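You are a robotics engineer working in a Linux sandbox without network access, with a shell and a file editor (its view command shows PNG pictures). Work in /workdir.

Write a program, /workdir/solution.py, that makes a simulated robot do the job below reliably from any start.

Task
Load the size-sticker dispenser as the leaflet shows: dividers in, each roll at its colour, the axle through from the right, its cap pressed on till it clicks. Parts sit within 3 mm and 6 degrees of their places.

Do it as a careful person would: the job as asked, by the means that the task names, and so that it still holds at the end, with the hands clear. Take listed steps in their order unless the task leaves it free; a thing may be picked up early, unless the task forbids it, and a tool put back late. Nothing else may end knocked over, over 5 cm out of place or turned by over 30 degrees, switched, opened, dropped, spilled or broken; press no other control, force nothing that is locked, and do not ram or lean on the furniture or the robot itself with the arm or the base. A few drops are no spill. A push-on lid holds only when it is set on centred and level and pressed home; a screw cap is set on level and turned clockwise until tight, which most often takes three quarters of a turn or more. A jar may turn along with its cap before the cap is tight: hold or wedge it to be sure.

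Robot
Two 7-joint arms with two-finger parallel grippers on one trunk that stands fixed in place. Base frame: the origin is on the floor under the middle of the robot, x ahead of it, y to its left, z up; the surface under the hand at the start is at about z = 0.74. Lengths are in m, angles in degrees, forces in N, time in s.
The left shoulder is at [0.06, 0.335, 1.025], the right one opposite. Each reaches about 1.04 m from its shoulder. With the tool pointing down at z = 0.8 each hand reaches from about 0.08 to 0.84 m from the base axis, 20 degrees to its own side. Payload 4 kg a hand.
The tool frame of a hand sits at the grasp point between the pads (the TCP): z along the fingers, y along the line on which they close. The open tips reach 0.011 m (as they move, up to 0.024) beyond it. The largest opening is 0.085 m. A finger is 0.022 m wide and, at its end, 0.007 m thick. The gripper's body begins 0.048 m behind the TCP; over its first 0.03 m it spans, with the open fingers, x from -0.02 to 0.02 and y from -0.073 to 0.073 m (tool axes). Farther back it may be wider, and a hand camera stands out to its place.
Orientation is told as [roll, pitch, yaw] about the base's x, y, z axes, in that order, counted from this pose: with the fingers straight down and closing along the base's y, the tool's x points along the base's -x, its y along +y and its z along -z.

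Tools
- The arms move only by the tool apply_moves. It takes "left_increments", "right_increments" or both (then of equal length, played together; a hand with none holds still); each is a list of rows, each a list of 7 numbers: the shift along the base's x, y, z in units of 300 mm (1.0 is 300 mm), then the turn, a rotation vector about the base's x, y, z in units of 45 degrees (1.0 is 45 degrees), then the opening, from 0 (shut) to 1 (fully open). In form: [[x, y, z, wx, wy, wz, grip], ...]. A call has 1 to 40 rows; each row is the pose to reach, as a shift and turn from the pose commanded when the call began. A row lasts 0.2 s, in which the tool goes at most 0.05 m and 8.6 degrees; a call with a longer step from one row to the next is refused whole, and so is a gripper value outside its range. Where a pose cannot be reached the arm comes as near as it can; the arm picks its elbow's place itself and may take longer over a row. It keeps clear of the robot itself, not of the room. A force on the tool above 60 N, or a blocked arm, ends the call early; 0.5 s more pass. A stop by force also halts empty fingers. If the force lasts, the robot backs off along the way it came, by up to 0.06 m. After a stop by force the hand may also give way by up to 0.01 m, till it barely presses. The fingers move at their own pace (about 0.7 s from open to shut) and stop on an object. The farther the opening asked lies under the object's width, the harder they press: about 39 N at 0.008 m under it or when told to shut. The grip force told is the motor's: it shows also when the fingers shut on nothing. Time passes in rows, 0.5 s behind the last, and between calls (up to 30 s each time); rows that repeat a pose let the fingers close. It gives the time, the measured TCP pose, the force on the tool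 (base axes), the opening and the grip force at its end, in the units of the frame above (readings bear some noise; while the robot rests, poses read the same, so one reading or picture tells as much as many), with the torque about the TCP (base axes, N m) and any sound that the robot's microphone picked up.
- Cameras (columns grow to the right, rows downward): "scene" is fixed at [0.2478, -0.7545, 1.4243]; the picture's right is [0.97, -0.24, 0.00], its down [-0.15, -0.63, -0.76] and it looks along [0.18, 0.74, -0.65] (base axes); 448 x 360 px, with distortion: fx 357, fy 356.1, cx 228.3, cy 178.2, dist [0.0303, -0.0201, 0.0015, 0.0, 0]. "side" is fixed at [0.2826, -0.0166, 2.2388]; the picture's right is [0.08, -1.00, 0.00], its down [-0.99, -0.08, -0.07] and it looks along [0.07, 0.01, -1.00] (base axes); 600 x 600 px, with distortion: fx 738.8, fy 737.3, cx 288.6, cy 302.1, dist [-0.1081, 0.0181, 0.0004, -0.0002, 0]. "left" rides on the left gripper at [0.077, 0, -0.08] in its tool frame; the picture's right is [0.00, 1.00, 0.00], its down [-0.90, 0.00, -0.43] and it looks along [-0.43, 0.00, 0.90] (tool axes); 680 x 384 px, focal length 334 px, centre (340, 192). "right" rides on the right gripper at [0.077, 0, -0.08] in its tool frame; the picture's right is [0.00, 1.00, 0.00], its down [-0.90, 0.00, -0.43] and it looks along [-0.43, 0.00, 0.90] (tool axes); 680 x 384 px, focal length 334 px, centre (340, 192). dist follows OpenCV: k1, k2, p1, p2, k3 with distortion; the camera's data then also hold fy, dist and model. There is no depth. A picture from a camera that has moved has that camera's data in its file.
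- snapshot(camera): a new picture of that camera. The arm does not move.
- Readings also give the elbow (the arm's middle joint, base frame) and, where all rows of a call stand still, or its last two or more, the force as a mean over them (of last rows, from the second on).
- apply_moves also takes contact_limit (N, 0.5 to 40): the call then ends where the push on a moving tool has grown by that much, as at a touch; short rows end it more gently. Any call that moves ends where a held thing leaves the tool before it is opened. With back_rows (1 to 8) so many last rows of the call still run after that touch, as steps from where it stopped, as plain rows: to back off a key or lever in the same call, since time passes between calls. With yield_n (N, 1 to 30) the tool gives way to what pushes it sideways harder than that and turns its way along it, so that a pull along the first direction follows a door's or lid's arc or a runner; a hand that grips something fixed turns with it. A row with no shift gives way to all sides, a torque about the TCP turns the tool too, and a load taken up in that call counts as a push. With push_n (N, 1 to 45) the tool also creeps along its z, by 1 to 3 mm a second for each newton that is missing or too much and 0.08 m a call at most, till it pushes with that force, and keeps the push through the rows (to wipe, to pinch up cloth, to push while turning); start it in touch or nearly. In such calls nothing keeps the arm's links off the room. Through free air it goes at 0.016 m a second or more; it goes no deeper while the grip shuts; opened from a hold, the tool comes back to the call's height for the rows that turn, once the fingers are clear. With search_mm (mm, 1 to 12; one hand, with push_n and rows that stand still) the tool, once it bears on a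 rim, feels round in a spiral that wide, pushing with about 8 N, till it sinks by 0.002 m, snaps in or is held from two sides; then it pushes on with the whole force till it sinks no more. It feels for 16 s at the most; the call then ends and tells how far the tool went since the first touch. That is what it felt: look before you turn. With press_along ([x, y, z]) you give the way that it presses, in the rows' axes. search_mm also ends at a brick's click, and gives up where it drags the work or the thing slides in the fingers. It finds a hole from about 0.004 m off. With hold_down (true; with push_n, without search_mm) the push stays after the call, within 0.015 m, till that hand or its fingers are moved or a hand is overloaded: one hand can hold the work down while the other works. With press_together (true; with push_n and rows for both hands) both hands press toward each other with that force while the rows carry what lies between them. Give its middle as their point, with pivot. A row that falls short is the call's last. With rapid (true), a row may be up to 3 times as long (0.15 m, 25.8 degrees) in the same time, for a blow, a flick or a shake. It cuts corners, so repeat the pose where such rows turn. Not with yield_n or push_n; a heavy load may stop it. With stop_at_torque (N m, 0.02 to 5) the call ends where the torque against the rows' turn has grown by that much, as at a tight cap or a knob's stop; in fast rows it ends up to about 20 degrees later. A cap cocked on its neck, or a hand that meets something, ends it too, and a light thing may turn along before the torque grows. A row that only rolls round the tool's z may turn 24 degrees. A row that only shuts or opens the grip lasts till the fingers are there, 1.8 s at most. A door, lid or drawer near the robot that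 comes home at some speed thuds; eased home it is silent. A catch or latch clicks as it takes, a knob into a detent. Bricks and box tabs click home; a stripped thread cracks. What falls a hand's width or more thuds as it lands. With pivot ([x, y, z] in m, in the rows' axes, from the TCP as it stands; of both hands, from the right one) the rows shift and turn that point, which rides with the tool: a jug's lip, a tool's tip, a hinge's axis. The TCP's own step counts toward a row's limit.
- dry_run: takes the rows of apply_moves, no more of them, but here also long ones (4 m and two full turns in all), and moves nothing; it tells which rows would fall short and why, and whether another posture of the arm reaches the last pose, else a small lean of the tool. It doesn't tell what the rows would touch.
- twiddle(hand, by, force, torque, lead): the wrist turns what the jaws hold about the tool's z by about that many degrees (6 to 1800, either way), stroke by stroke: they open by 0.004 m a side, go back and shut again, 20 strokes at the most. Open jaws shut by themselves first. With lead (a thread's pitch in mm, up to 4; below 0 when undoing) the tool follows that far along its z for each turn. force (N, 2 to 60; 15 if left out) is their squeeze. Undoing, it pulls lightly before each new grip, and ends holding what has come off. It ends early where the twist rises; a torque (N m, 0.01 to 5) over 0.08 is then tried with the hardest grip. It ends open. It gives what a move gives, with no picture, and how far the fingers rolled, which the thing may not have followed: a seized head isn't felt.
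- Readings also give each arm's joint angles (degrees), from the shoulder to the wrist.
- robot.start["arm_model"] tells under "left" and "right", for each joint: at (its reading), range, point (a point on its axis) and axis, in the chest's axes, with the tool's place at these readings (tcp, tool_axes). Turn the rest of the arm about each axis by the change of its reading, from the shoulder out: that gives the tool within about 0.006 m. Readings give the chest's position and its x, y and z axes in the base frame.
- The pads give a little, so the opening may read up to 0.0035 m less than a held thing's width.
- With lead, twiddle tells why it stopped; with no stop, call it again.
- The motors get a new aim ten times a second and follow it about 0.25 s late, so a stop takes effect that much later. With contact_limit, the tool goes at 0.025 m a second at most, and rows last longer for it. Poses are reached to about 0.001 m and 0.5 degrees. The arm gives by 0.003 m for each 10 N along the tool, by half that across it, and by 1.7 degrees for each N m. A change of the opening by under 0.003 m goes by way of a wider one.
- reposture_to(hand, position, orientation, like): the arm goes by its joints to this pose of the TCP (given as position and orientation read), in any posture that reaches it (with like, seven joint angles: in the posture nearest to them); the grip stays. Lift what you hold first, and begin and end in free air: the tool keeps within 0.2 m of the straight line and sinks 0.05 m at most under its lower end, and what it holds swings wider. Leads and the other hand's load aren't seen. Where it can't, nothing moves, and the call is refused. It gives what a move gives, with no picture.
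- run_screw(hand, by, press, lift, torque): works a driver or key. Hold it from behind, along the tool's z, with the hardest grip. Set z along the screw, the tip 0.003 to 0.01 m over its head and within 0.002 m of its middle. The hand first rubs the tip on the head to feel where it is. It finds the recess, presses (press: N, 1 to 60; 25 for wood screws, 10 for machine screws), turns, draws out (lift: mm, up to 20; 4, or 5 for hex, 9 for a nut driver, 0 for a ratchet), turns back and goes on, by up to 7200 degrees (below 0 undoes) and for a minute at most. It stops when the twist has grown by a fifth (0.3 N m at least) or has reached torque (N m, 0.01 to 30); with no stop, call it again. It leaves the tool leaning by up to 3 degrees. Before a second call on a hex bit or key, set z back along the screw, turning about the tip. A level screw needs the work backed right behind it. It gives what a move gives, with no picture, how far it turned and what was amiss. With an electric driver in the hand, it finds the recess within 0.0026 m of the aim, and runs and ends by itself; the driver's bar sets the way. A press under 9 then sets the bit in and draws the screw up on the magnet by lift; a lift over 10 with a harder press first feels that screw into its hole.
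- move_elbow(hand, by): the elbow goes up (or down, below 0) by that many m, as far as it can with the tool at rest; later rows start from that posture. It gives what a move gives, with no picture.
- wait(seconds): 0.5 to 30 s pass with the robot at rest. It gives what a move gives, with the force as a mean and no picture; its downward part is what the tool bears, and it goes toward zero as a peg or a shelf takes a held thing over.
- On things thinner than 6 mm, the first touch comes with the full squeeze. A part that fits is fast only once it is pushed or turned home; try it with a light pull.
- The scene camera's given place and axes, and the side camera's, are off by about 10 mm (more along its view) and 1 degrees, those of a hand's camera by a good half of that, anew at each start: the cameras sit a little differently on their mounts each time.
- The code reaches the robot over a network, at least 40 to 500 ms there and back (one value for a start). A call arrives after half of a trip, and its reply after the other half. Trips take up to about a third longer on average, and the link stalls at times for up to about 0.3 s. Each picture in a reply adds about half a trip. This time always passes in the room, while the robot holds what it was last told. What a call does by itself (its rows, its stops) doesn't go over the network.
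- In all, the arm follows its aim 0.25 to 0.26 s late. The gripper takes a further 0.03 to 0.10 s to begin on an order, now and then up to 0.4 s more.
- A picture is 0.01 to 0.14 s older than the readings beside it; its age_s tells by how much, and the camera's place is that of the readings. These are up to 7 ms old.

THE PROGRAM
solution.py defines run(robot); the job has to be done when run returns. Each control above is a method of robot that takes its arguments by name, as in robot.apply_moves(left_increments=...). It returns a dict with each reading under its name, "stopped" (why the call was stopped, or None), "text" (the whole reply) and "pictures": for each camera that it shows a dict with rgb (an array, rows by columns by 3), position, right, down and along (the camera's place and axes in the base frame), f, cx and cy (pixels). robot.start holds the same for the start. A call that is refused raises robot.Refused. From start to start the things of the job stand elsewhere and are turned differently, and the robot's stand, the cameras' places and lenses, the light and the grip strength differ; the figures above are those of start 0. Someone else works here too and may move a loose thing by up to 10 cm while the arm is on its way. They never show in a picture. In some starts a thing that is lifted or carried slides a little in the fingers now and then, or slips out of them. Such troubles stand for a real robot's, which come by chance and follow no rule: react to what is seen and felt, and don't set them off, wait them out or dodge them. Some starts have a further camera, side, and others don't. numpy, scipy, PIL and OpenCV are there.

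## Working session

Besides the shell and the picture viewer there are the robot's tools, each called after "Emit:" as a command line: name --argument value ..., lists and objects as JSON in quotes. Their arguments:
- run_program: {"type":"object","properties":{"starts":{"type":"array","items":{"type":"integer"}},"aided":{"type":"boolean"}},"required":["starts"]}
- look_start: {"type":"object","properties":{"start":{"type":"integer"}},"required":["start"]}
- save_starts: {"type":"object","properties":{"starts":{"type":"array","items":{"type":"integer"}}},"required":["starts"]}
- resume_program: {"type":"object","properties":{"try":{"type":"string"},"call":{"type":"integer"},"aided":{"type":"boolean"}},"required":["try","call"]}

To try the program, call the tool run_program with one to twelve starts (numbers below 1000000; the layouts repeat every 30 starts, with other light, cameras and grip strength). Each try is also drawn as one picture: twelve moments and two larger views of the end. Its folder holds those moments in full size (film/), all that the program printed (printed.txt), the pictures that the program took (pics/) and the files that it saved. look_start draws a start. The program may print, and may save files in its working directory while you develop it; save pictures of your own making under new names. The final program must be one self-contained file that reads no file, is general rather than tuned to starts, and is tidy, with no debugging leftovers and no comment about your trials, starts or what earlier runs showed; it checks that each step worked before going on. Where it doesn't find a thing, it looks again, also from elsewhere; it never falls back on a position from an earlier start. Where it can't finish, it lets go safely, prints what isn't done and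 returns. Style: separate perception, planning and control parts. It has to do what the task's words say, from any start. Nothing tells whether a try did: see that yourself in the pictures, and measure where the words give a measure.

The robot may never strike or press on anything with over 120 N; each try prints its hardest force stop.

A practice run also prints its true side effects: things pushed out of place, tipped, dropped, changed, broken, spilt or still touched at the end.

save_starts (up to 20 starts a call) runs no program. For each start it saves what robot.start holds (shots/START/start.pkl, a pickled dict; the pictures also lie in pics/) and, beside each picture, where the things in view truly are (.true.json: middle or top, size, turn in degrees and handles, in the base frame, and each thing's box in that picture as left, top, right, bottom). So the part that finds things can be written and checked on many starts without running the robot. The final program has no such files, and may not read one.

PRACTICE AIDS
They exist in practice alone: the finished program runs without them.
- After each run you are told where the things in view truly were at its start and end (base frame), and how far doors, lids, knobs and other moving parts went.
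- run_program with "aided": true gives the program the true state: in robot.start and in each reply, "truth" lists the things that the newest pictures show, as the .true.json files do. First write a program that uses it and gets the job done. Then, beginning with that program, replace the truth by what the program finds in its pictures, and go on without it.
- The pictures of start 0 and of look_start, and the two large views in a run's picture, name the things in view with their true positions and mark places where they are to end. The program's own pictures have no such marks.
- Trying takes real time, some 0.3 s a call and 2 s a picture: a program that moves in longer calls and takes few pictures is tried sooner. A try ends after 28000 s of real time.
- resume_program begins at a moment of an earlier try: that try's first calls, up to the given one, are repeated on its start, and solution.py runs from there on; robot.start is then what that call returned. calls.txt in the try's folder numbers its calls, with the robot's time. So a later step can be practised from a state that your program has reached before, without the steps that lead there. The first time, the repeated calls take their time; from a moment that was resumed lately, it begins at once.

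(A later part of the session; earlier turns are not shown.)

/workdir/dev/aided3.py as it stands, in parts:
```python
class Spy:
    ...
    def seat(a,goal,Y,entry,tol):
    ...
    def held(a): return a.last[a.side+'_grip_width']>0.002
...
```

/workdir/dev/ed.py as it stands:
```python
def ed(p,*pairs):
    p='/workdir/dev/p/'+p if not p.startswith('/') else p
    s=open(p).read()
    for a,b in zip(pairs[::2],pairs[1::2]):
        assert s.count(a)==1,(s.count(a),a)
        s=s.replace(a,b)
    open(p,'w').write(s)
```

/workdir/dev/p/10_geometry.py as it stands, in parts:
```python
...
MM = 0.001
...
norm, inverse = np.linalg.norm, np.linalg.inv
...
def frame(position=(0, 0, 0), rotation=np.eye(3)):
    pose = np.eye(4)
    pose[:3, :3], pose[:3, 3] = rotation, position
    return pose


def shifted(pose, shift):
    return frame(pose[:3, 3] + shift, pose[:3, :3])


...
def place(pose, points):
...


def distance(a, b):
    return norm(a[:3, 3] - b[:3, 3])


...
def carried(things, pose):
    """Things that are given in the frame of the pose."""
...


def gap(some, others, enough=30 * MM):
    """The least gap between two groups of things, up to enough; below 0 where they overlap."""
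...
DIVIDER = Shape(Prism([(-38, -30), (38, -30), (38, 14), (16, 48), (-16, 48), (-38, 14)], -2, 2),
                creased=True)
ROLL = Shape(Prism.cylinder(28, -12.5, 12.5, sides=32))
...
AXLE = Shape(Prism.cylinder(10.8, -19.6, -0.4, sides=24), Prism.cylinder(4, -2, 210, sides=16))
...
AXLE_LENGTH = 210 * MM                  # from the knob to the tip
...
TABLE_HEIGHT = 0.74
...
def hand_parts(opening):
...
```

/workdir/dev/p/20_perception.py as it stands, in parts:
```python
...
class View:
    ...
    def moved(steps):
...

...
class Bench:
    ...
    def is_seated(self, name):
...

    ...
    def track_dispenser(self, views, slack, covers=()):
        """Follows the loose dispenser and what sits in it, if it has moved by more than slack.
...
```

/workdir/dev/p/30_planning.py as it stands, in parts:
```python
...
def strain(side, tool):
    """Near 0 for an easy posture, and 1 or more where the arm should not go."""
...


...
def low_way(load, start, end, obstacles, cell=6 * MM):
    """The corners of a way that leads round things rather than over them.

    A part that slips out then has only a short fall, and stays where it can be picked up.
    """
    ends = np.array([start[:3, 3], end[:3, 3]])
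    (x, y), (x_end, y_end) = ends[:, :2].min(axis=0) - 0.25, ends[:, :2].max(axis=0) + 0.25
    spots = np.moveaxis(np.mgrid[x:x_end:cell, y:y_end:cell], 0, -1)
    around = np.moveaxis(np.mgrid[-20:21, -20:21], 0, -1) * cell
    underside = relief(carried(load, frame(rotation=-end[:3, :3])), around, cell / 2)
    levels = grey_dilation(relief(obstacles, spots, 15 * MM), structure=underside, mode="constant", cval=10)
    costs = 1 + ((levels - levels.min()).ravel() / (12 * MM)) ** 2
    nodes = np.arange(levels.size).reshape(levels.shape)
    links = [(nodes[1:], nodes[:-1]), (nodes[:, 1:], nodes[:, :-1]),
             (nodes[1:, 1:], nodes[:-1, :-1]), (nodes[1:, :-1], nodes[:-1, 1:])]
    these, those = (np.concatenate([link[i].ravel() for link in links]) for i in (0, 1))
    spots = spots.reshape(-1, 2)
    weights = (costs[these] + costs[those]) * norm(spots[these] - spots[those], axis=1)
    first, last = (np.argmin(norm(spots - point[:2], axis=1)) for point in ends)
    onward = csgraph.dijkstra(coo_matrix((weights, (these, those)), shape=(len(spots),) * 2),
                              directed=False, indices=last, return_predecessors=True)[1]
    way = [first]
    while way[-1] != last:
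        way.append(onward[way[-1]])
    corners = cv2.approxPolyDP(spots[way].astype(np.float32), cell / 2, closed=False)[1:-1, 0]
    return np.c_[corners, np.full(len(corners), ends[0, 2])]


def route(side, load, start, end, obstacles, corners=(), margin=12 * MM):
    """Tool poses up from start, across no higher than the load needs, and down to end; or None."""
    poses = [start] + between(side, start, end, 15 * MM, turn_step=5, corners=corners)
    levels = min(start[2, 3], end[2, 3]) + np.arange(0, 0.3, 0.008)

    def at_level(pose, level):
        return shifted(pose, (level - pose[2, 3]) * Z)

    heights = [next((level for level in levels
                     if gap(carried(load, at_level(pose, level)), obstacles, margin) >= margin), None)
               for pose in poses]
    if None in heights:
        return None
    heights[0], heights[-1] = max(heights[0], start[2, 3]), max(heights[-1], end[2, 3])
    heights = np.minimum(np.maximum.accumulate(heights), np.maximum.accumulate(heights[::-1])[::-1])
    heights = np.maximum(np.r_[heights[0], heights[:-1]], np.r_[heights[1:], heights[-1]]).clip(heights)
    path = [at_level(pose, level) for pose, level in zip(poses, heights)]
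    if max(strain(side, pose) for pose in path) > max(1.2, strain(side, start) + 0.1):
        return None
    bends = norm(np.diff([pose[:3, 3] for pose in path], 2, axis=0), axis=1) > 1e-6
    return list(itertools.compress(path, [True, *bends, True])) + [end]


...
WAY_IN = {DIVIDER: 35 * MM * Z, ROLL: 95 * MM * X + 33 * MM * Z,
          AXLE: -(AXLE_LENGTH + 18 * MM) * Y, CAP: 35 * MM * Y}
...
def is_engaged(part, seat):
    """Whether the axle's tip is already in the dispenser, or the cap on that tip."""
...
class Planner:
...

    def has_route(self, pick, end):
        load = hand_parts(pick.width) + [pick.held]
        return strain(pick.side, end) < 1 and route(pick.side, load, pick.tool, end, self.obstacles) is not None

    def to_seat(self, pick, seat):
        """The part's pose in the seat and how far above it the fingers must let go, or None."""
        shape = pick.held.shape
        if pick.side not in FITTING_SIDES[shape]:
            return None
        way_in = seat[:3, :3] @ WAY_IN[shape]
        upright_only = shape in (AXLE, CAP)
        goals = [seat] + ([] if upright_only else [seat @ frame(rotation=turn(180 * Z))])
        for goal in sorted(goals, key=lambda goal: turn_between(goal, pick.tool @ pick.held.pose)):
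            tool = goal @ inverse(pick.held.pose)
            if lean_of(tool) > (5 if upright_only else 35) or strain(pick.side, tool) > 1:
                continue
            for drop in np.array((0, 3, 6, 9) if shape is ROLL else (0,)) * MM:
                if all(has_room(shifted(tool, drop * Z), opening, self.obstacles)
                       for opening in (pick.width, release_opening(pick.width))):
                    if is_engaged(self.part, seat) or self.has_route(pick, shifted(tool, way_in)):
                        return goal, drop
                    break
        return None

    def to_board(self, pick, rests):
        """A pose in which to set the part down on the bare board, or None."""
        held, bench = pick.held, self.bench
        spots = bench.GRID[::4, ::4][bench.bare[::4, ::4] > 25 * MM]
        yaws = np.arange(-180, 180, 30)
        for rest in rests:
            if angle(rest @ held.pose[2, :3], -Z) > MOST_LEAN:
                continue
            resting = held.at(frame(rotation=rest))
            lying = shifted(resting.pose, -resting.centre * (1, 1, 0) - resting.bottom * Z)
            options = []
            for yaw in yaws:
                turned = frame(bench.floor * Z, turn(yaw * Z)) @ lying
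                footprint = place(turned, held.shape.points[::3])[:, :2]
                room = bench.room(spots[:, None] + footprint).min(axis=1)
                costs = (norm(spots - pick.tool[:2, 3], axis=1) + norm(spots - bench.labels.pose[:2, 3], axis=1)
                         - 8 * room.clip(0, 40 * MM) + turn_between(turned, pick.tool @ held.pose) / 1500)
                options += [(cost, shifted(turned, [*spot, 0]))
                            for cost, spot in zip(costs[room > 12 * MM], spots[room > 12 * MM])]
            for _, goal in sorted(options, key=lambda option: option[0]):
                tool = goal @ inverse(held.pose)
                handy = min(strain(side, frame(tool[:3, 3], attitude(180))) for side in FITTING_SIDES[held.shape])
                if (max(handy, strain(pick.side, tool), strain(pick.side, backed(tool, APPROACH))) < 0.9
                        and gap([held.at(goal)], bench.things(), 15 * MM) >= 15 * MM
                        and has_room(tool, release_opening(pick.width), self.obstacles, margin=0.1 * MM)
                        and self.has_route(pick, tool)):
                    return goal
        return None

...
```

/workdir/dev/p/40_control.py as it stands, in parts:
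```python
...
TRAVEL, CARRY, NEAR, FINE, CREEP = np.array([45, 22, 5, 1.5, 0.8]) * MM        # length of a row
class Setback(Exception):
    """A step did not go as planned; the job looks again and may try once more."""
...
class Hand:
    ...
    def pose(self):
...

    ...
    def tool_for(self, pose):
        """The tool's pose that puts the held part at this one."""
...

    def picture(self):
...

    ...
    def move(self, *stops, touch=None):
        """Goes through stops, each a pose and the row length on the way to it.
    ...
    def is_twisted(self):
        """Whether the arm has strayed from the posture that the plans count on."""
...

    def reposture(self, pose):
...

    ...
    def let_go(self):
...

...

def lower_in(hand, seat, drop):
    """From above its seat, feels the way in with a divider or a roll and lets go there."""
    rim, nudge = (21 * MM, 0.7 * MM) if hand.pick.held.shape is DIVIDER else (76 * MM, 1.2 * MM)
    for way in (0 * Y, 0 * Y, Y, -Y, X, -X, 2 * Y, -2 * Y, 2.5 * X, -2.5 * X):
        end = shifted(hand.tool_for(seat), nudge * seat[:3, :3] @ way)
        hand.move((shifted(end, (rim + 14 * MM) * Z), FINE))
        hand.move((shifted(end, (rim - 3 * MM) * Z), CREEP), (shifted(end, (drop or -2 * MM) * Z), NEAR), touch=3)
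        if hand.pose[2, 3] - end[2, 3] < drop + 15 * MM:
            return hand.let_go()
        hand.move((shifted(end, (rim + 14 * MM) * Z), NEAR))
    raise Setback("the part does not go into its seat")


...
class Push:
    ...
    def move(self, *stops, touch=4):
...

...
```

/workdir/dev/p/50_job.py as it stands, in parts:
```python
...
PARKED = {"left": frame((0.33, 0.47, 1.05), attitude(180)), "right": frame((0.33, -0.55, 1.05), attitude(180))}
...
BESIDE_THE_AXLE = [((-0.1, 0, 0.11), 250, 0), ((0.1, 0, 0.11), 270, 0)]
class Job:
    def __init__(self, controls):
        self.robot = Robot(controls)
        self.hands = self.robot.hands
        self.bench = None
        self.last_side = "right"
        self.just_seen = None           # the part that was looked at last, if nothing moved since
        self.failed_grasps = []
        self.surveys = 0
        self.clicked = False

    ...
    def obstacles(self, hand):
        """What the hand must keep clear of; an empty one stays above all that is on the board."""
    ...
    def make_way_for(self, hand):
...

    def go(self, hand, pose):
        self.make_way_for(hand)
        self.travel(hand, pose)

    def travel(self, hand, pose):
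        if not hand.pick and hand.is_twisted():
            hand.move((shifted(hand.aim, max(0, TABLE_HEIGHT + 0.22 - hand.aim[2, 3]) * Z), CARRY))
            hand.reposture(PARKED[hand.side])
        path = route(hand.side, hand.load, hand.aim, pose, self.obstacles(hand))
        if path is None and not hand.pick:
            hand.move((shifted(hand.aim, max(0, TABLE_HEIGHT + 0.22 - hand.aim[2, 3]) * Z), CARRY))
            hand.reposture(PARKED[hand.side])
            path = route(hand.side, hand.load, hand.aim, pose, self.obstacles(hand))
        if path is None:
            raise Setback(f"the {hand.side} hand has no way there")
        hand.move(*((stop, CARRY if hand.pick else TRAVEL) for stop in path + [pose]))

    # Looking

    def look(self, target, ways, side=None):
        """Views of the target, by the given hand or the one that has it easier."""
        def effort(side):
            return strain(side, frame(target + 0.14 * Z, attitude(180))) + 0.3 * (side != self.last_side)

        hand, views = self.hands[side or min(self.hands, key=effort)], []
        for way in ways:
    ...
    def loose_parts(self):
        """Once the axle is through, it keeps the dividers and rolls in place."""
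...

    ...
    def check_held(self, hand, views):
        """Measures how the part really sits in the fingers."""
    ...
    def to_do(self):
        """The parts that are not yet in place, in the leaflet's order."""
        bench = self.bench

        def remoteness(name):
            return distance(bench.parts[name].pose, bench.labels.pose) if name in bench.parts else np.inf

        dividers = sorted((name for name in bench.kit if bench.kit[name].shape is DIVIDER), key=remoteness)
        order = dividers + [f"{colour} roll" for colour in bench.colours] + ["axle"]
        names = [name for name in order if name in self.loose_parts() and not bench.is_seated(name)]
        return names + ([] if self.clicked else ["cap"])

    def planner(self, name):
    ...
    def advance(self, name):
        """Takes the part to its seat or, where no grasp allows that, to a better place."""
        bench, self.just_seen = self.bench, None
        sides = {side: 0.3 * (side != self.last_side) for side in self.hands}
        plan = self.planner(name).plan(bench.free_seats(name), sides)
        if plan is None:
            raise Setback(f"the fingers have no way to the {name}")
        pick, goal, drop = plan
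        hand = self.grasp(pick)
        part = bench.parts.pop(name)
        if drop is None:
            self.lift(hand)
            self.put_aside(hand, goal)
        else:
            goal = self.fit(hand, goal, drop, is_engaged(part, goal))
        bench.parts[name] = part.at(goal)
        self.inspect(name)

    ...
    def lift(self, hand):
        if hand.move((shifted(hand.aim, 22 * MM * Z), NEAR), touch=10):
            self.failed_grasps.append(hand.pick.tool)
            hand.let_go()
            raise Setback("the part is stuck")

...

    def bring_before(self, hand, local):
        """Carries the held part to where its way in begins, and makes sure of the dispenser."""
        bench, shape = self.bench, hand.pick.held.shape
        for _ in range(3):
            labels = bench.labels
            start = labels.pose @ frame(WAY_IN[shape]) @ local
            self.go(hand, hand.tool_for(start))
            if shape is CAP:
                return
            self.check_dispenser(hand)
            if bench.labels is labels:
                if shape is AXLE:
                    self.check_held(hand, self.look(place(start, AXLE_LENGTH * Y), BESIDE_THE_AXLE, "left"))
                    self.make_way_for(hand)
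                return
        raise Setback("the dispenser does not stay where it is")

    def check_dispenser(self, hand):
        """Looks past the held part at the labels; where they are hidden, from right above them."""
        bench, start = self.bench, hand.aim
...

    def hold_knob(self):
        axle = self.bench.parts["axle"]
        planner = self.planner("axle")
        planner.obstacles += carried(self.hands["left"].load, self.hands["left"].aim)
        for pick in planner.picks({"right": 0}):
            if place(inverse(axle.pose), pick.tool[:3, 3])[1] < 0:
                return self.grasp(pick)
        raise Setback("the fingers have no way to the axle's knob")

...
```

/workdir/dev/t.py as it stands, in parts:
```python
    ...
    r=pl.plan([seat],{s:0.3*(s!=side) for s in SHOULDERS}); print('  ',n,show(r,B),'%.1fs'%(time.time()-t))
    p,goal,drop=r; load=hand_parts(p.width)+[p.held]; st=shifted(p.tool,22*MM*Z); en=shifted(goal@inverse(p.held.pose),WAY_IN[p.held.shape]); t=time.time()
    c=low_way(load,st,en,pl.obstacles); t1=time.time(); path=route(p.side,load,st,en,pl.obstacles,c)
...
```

View /workdir/tmp/a.png

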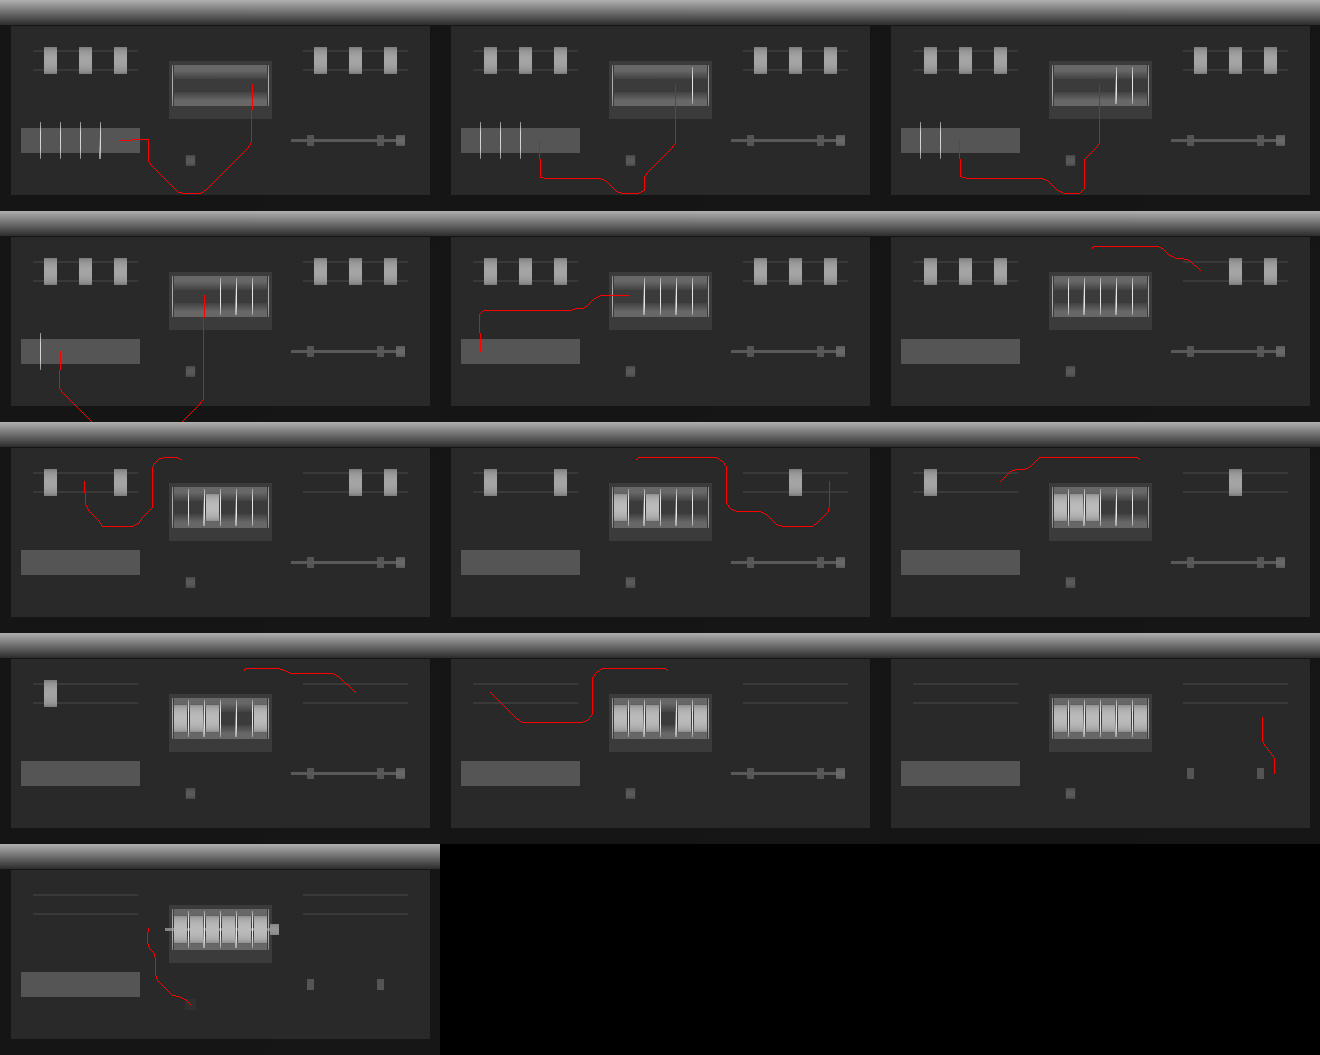

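```bash
cd /workdir/dev; cat > t1.py <<'E'
from ed import ed
ed('30_planning.py',
'''    costs = 1 + ((levels - levels.min()).ravel() / (12 * MM)) ** 2
    nodes = np.arange(levels.size).reshape(levels.shape)
''','''    nodes = np.arange(levels.size).reshape(levels.shape)
''',
'''    spots = spots.reshape(-1, 2)
    weights = (costs[these] + costs[those]) * norm(spots[these] - spots[those], axis=1)
    first, last = (np.argmin(norm(spots - point[:2], axis=1)) for point in ends)
''','''    spots, levels = spots.reshape(-1, 2), levels.ravel()
    first, last = (np.argmin(norm(spots - point[:2], axis=1)) for point in ends)
    costs = 1 + ((levels - levels[first]).clip(0) / (10 * MM)) ** 2
    weights = (costs[these] + costs[those]) * norm(spots[these] - spots[those], axis=1)
''','corners=(), margin=12 * MM):','corners=(), margin=10 * MM):','np.arange(0, 0.3, 0.008)','np.arange(0, 0.3, 0.006)',
'''                    if is_engaged(self.part, seat) or self.has_route(pick, shifted(tool, way_in)):
''','''                    if is_engaged(self.part, seat) or self.has_route(pick, shifted(tool, way_in), 2 * MM):
''',
'''    def has_route(self, pick, end):
        load = hand_parts(pick.width) + [pick.held]
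        return strain(pick.side, end) < 1 and route(pick.side, load, pick.tool, end, self.obstacles) is not None
''','''    def has_route(self, pick, end, margin):
        load = hand_parts(pick.width) + [pick.held]
        return (strain(pick.side, end) < 1 and gap(carried(load, end), self.obstacles, margin) >= margin
                and route(pick.side, load, pick.tool, end, self.obstacles) is not None)
''','and self.has_route(pick, tool)):','and self.has_route(pick, tool, -MM)):')
s=open('p/40_control.py').read()
a=s.index('def lower_in('); b=s.index('PECKS =')
s=s[:a]+'''# From where the way in begins, the stops (mm from the seat) and row lengths that lead over the seat.
FEELING = {DIVIDER: [((0, 0, 18), CREEP)], ROLL: [((66, 0, 33), NEAR), ((52, 0, 33), CREEP), ((0, 0, 33), NEAR)]}
NUDGES = {DIVIDER: [0 * Y, 0 * Y, 0.7 * Y, -0.7 * Y, 0.8 * X, -0.8 * X, 1.4 * Y, -1.4 * Y, 1.7 * X, -1.7 * X],
          ROLL: [0 * Y, Y, -Y, 8 * Z, 2 * Y + 8 * Z, -2 * Y + 8 * Z]}


def put_in(hand, seat, axes, drop):
    """Feels the way into the seat with a divider or a roll and lets go there."""
    shape, home = hand.pick.held.shape, hand.tool_for(seat)
    for nudge in NUDGES[shape]:
        start = shifted(home, axes @ (WAY_IN[shape] + nudge * MM))
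        stops = [(shifted(home, axes @ (stop + nudge) * MM), step) for stop, step in FEELING[shape]]
        end = shifted(home, axes @ nudge * (1, 1, 0) * MM + (drop or -2 * MM) * Z)
        hand.move((start, FINE))
        hand.move(*stops, (end, NEAR), touch=3)
        if distance(hand.pose, end) < 17 * MM:
            return hand.let_go()
        hand.move((shifted(hand.aim, (start - hand.aim)[2, 3] * Z), NEAR), (start, NEAR))
    raise Setback("the part does not go into its seat")


'''+s[b:]
open('p/40_control.py','w').write(s)
s=open('p/50_job.py').read()
a=s.index('    def go(self'); b=s.index('    # Looking')
s=s[:a]+'''    def go(self, hand, pose):
        self.make_way_for(hand)
        (self.carry if hand.pick else self.travel)(hand, pose)

    def travel(self, hand, pose):
        path = route(hand.side, hand.load, hand.aim, pose, self.obstacles(hand))
        if path is None or hand.is_twisted():
            hand.move((shifted(hand.aim, max(0, TABLE_HEIGHT + 0.22 - hand.aim[2, 3]) * Z), CARRY))
            hand.reposture(PARKED[hand.side])
            path = route(hand.side, hand.load, hand.aim, pose, self.obstacles(hand))
        if path is None:
            raise Setback(f"the {hand.side} hand has no way there")
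        hand.move(*((stop, TRAVEL) for stop in path))

    def carry(self, hand, pose):
        """Moves the held part, low and slowly enough to stop at a touch."""
        trip = hand.load, hand.aim, pose, self.obstacles(hand)
        path = route(hand.side, *trip, low_way(*trip)) or route(hand.side, *trip)
        if path is None:
            raise Setback(f"the {hand.side} hand has no way there")
        if hand.move(*((stop, CARRY) for stop in path), touch=6):
            raise Setback("the part met something on its way")

'''+s[b:]
a=s.index('    def bring_before(self'); b=s.index('    def hold_knob(')
s=s[:a]+'''    def bring_before(self, hand, local):
        """Carries the held part to where its way in begins; it follows a dispenser that has moved."""
        bench, shape = self.bench, hand.pick.held.shape
        for _ in range(3):
            labels = bench.labels
            start = labels.pose @ frame(WAY_IN[shape]) @ local
            self.go(hand, hand.tool_for(start))
            if shape is AXLE:
                views = self.look(place(start, AXLE_LENGTH * Y), BESIDE_THE_AXLE, "left")
                self.check_held(hand, views)
                self.make_way_for(hand)
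            else:
                views = [hand.picture()]
            bench.track_dispenser(views, 5 * MM, carried([hand.pick.held], hand.pose))
            if bench.labels is labels:
                return
        raise Setback("the dispenser does not stay where it is")

'''+s[b:]
open('p/50_job.py','w').write(s)
ed('50_job.py','lower_in(hand, seat, drop)','put_in(hand, seat, bench.labels.pose[:3, :3], drop)','shifted(hand.aim, 22 * MM * Z), NEAR), touch=10','shifted(hand.aim, 14 * MM * Z), NEAR), touch=10',
'''        def remoteness(name):
            return distance(bench.parts[name].pose, bench.labels.pose) if name in bench.parts else np.inf

        dividers = sorted((name for name in bench.kit if bench.kit[name].shape is DIVIDER), key=remoteness)
        order = dividers + [f"{colour} roll" for colour in bench.colours] + ["axle"]
        names = [name for name in order if name in self.loose_parts() and not bench.is_seated(name)]
        return names + ([] if self.clicked else ["cap"])
''','''        def urgency(name):
            remoteness = distance(bench.parts[name].pose, bench.labels.pose) if name in bench.parts else np.inf
            return self.put_off[name], remoteness

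        rolls = [f"{colour} roll" for colour in bench.colours]
        steps = [name for name in bench.kit if bench.kit[name].shape is DIVIDER], rolls[:3], rolls[3:], ["axle"]
        names = [name for step in steps for name in sorted(step, key=urgency)
                 if name in self.loose_parts() and not bench.is_seated(name)]
        return names + ([] if self.clicked else ["cap"])
''','''        """The parts that are not yet in place, in the leaflet's order."""''','''        """The parts that are not yet in place, by the leaflet's steps and in each the nearest first."""''',
'''        self.failed_grasps = []
''','''        self.failed_grasps = []
        self.put_off = collections.Counter()
''','''        if plan is None:
            raise Setback''','''        if plan is None:
            self.put_off[name] += 1
            raise Setback''')
E
python3 t1.py; sed -i 's/shifted(p.tool,22\*MM\*Z)/shifted(p.tool,14*MM*Z)/' t.py; cp t.py t_w.py; python3 t.py | cut -c1-420
```

```text
   divider 1 right w4 o22 yaw 180 lean 0 cost 0.21 -> [ 50. -64.  38.] yaw 180 lean 0 drop 0.0 strain 0.20 0.15 0.5s
      0.10 0.17 [(-60, 200, 32), (-48, 191, 32), (-46, 177, 32), (-46, 43, 32), (-42, 30, 38), (30, -43, 38), (40, -54, 43), (50, -64, 43), (50, -64, 43)]
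   divider 2 right w4 o22 yaw 180 lean 0 cost 0.22 -> [ 50. -32.  38.] yaw 180 lean 0 drop 0.0 strain 0.23 0.14 0.5s
      0.08 0.17 [(-60, 240, 32), (-52, 229, 32), (-52, 98, 32), (-48, 86, 32), (-46, 72, 32), (-40, 60, 38), (30, -12, 38), (40, -22, 43), (50, -32, 43), (50, -32, 43)]
   divider 3 right w4 o22 yaw 180 lean 0 cost 0.23 -> [50.  0. 38.] yaw 180 lean 0 drop 0.0 strain 0.25 0.12 0.4s
      0.08 0.19 [(-60, 280, 32), (-50, 270, 32), (-46, 256, 32), (-46, 94, 32), (-45, 79, 38), (-33, 74, 38), (-19, 71, 38), (30, 20, 38), (40, 10, 43), (50, 0, 43), (50, 0, 43)]
   divider 4 right w4 o22 yaw 180 lean 0 cost 0.24 -> [50. 32. 38.] yaw 180 lean 0 drop 0.0 strain 0.27 0.10 0.4s
      0.08 0.17 [(-60, 320, 32), (-48, 311, 32), (-46, 298, 32), (-46, 91, 32), (-42, 78, 38), (-28, 76, 38), (2, 76, 38), (13, 71, 38), (32, 51, 38), (41, 42, 43), (50, 32, 43), (50, 32, 43)]
   divider 5 right w4 o22 yaw 180 lean 0 cost 0.25 -> [50. 64. 38.] yaw 180 lean 0 drop 0.0 strain 0.29 0.08 0.4s
      0.08 0.20 [(-60, 360, 32), (-52, 349, 32), (-52, 170, 32), (-47, 157, 32), (-46, 142, 32), (-46, 98, 32), (-45, 83, 38), (-32, 78, 38), (28, 78, 38), (40, 76, 38), (45, 70, 43), (50, 64, 43), (50, 64, 43)]
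   green roll right w56 o77 yaw -90 lean 0 cost 0.27 -> [50. 16. 38.] yaw -90 lean 0 drop 0.009000000000000001 strain 0.34 0.19 0.6s
      0.07 0.15 [(100, -200, 20), (131, -169, 20), (138, -157, 20), (138, -143, 20), (141, -129, 26), (150, -119, 26), (150, -2, 26), (150, 12, 26), (147, 14, 43), (145, 16, 43), (145, 16, 43)]
   red roll right w56 o77 yaw -90 lean 0 cost 0.22 -> [50. 80. 38.] yaw -90 lean 0 drop 0.009000000000000001 strain 0.18 0.14 0.3s
      0.05 0.05 [(100, 270, 20), (81, 247, 20), (67, 244, 20), (37, 244, 20), (23, 243, 20), (12, 232, 20), (12, 218, 20), (12, 173, 20), (22, 162, 20), (36, 160, 20), (49, 154, 20), (61, 145, 20), (72, 136, 20), (117, 136, 20), (129, 130, 20), (144, 130, 26), (150, 117, 26), (150, 102, 26), (150, 88, 26), (147, 84, 43), (145, 80, 43), (145, 80, 43)]
   yellow roll right w56 o77 yaw -90 lean 0 cost 0.34 -> [50. 48. 38.] yaw -90 lean 0 drop 0.009000000000000001 strain 0.46 0.17 0.4s
      0.06 0.10 [(100, -340, 20), (91, -329, 20), (80, -320, 20), (36, -315, 20), (22, -312, 20), (12, -302, 20), (12, -287, 20), (12, -243, 20), (21, -233, 20), (125, -129, 20), (139, -128, 26), (150, -120, 26), (150, 26, 26), (150, 40, 26), (147, 44, 43), (145, 48, 43), (145, 48, 43)]
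   orange roll right w56 o77 yaw -90 lean 0 cost 0.17 -> [ 50. -80.  38.] yaw -90 lean 0 drop 0.009000000000000001 strain 0.12 0.26 0.4s
      0.06 0.12 [(100, 200, 20), (131, 169, 20), (132, 155, 20), (134, 141, 20), (143, 129, 26), (150, 117, 26), (150, -59, 26), (150, -72, 26), (147, -76, 43), (145, -80, 43), (145, -80, 43)]
   purple roll right w56 o77 yaw -90 lean 0 cost 0.31 -> [ 50. -48.  38.] yaw -90 lean 0 drop 0.009000000000000001 strain 0.40 0.24 0.3s
      0.06 0.07 [(100, -270, 20), (111, -259, 20), (120, -248, 20), (120, -159, 20), (127, -147, 20), (138, -136, 26), (148, -126, 26), (150, -112, 26), (150, -52, 26), (148, -50, 43), (145, -48, 43), (145, -48, 43)]
   blue roll right w56 o77 yaw -90 lean 0 cost 0.47 -> [ 50. -16.  38.] yaw -90 lean 0 drop 0.009000000000000001 strain 0.60 0.22 0.4s
      0.06 0.12 [(100, 340, 20), (130, 307, 20), (138, 296, 20), (138, 148, 20), (140, 134, 26), (150, 124, 26), (150, 6, 26), (150, -8, 26), (147, -12, 43), (145, -16, 43), (145, -16, 43)]
   axle right w22 o50 yaw -90 lean 0 cost 0.39 -> [ 50. -98.  38.] yaw -90 lean 0 drop 0.0 strain 0.57 0.26 0.1s
      0.06 0.02 [(-60, -350, 27), (-50, -342, 27), (-23, -342, 27), (-9, -341, 27), (2, -336, 27), (15, -336, 27), (26, -330, 27), (37, -325, 27), (50, -326, 27), (50, -326, 27)]
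   cap left w22 o46 yaw 90 lean 0 cost 0.53 -> [ 50. 108.  38.] yaw 90 lean 0 drop 0.0 strain 0.27 0.14 0.3s
      0.05 0.01 [(-100, 60, 14), (-39, 121, 14), (-27, 128, 14), (-12, 128, 14), (1, 131, 14), (11, 141, 14), (23, 145, 14), (37, 144, 27), (50, 144, 27), (50, 144, 27)]
```

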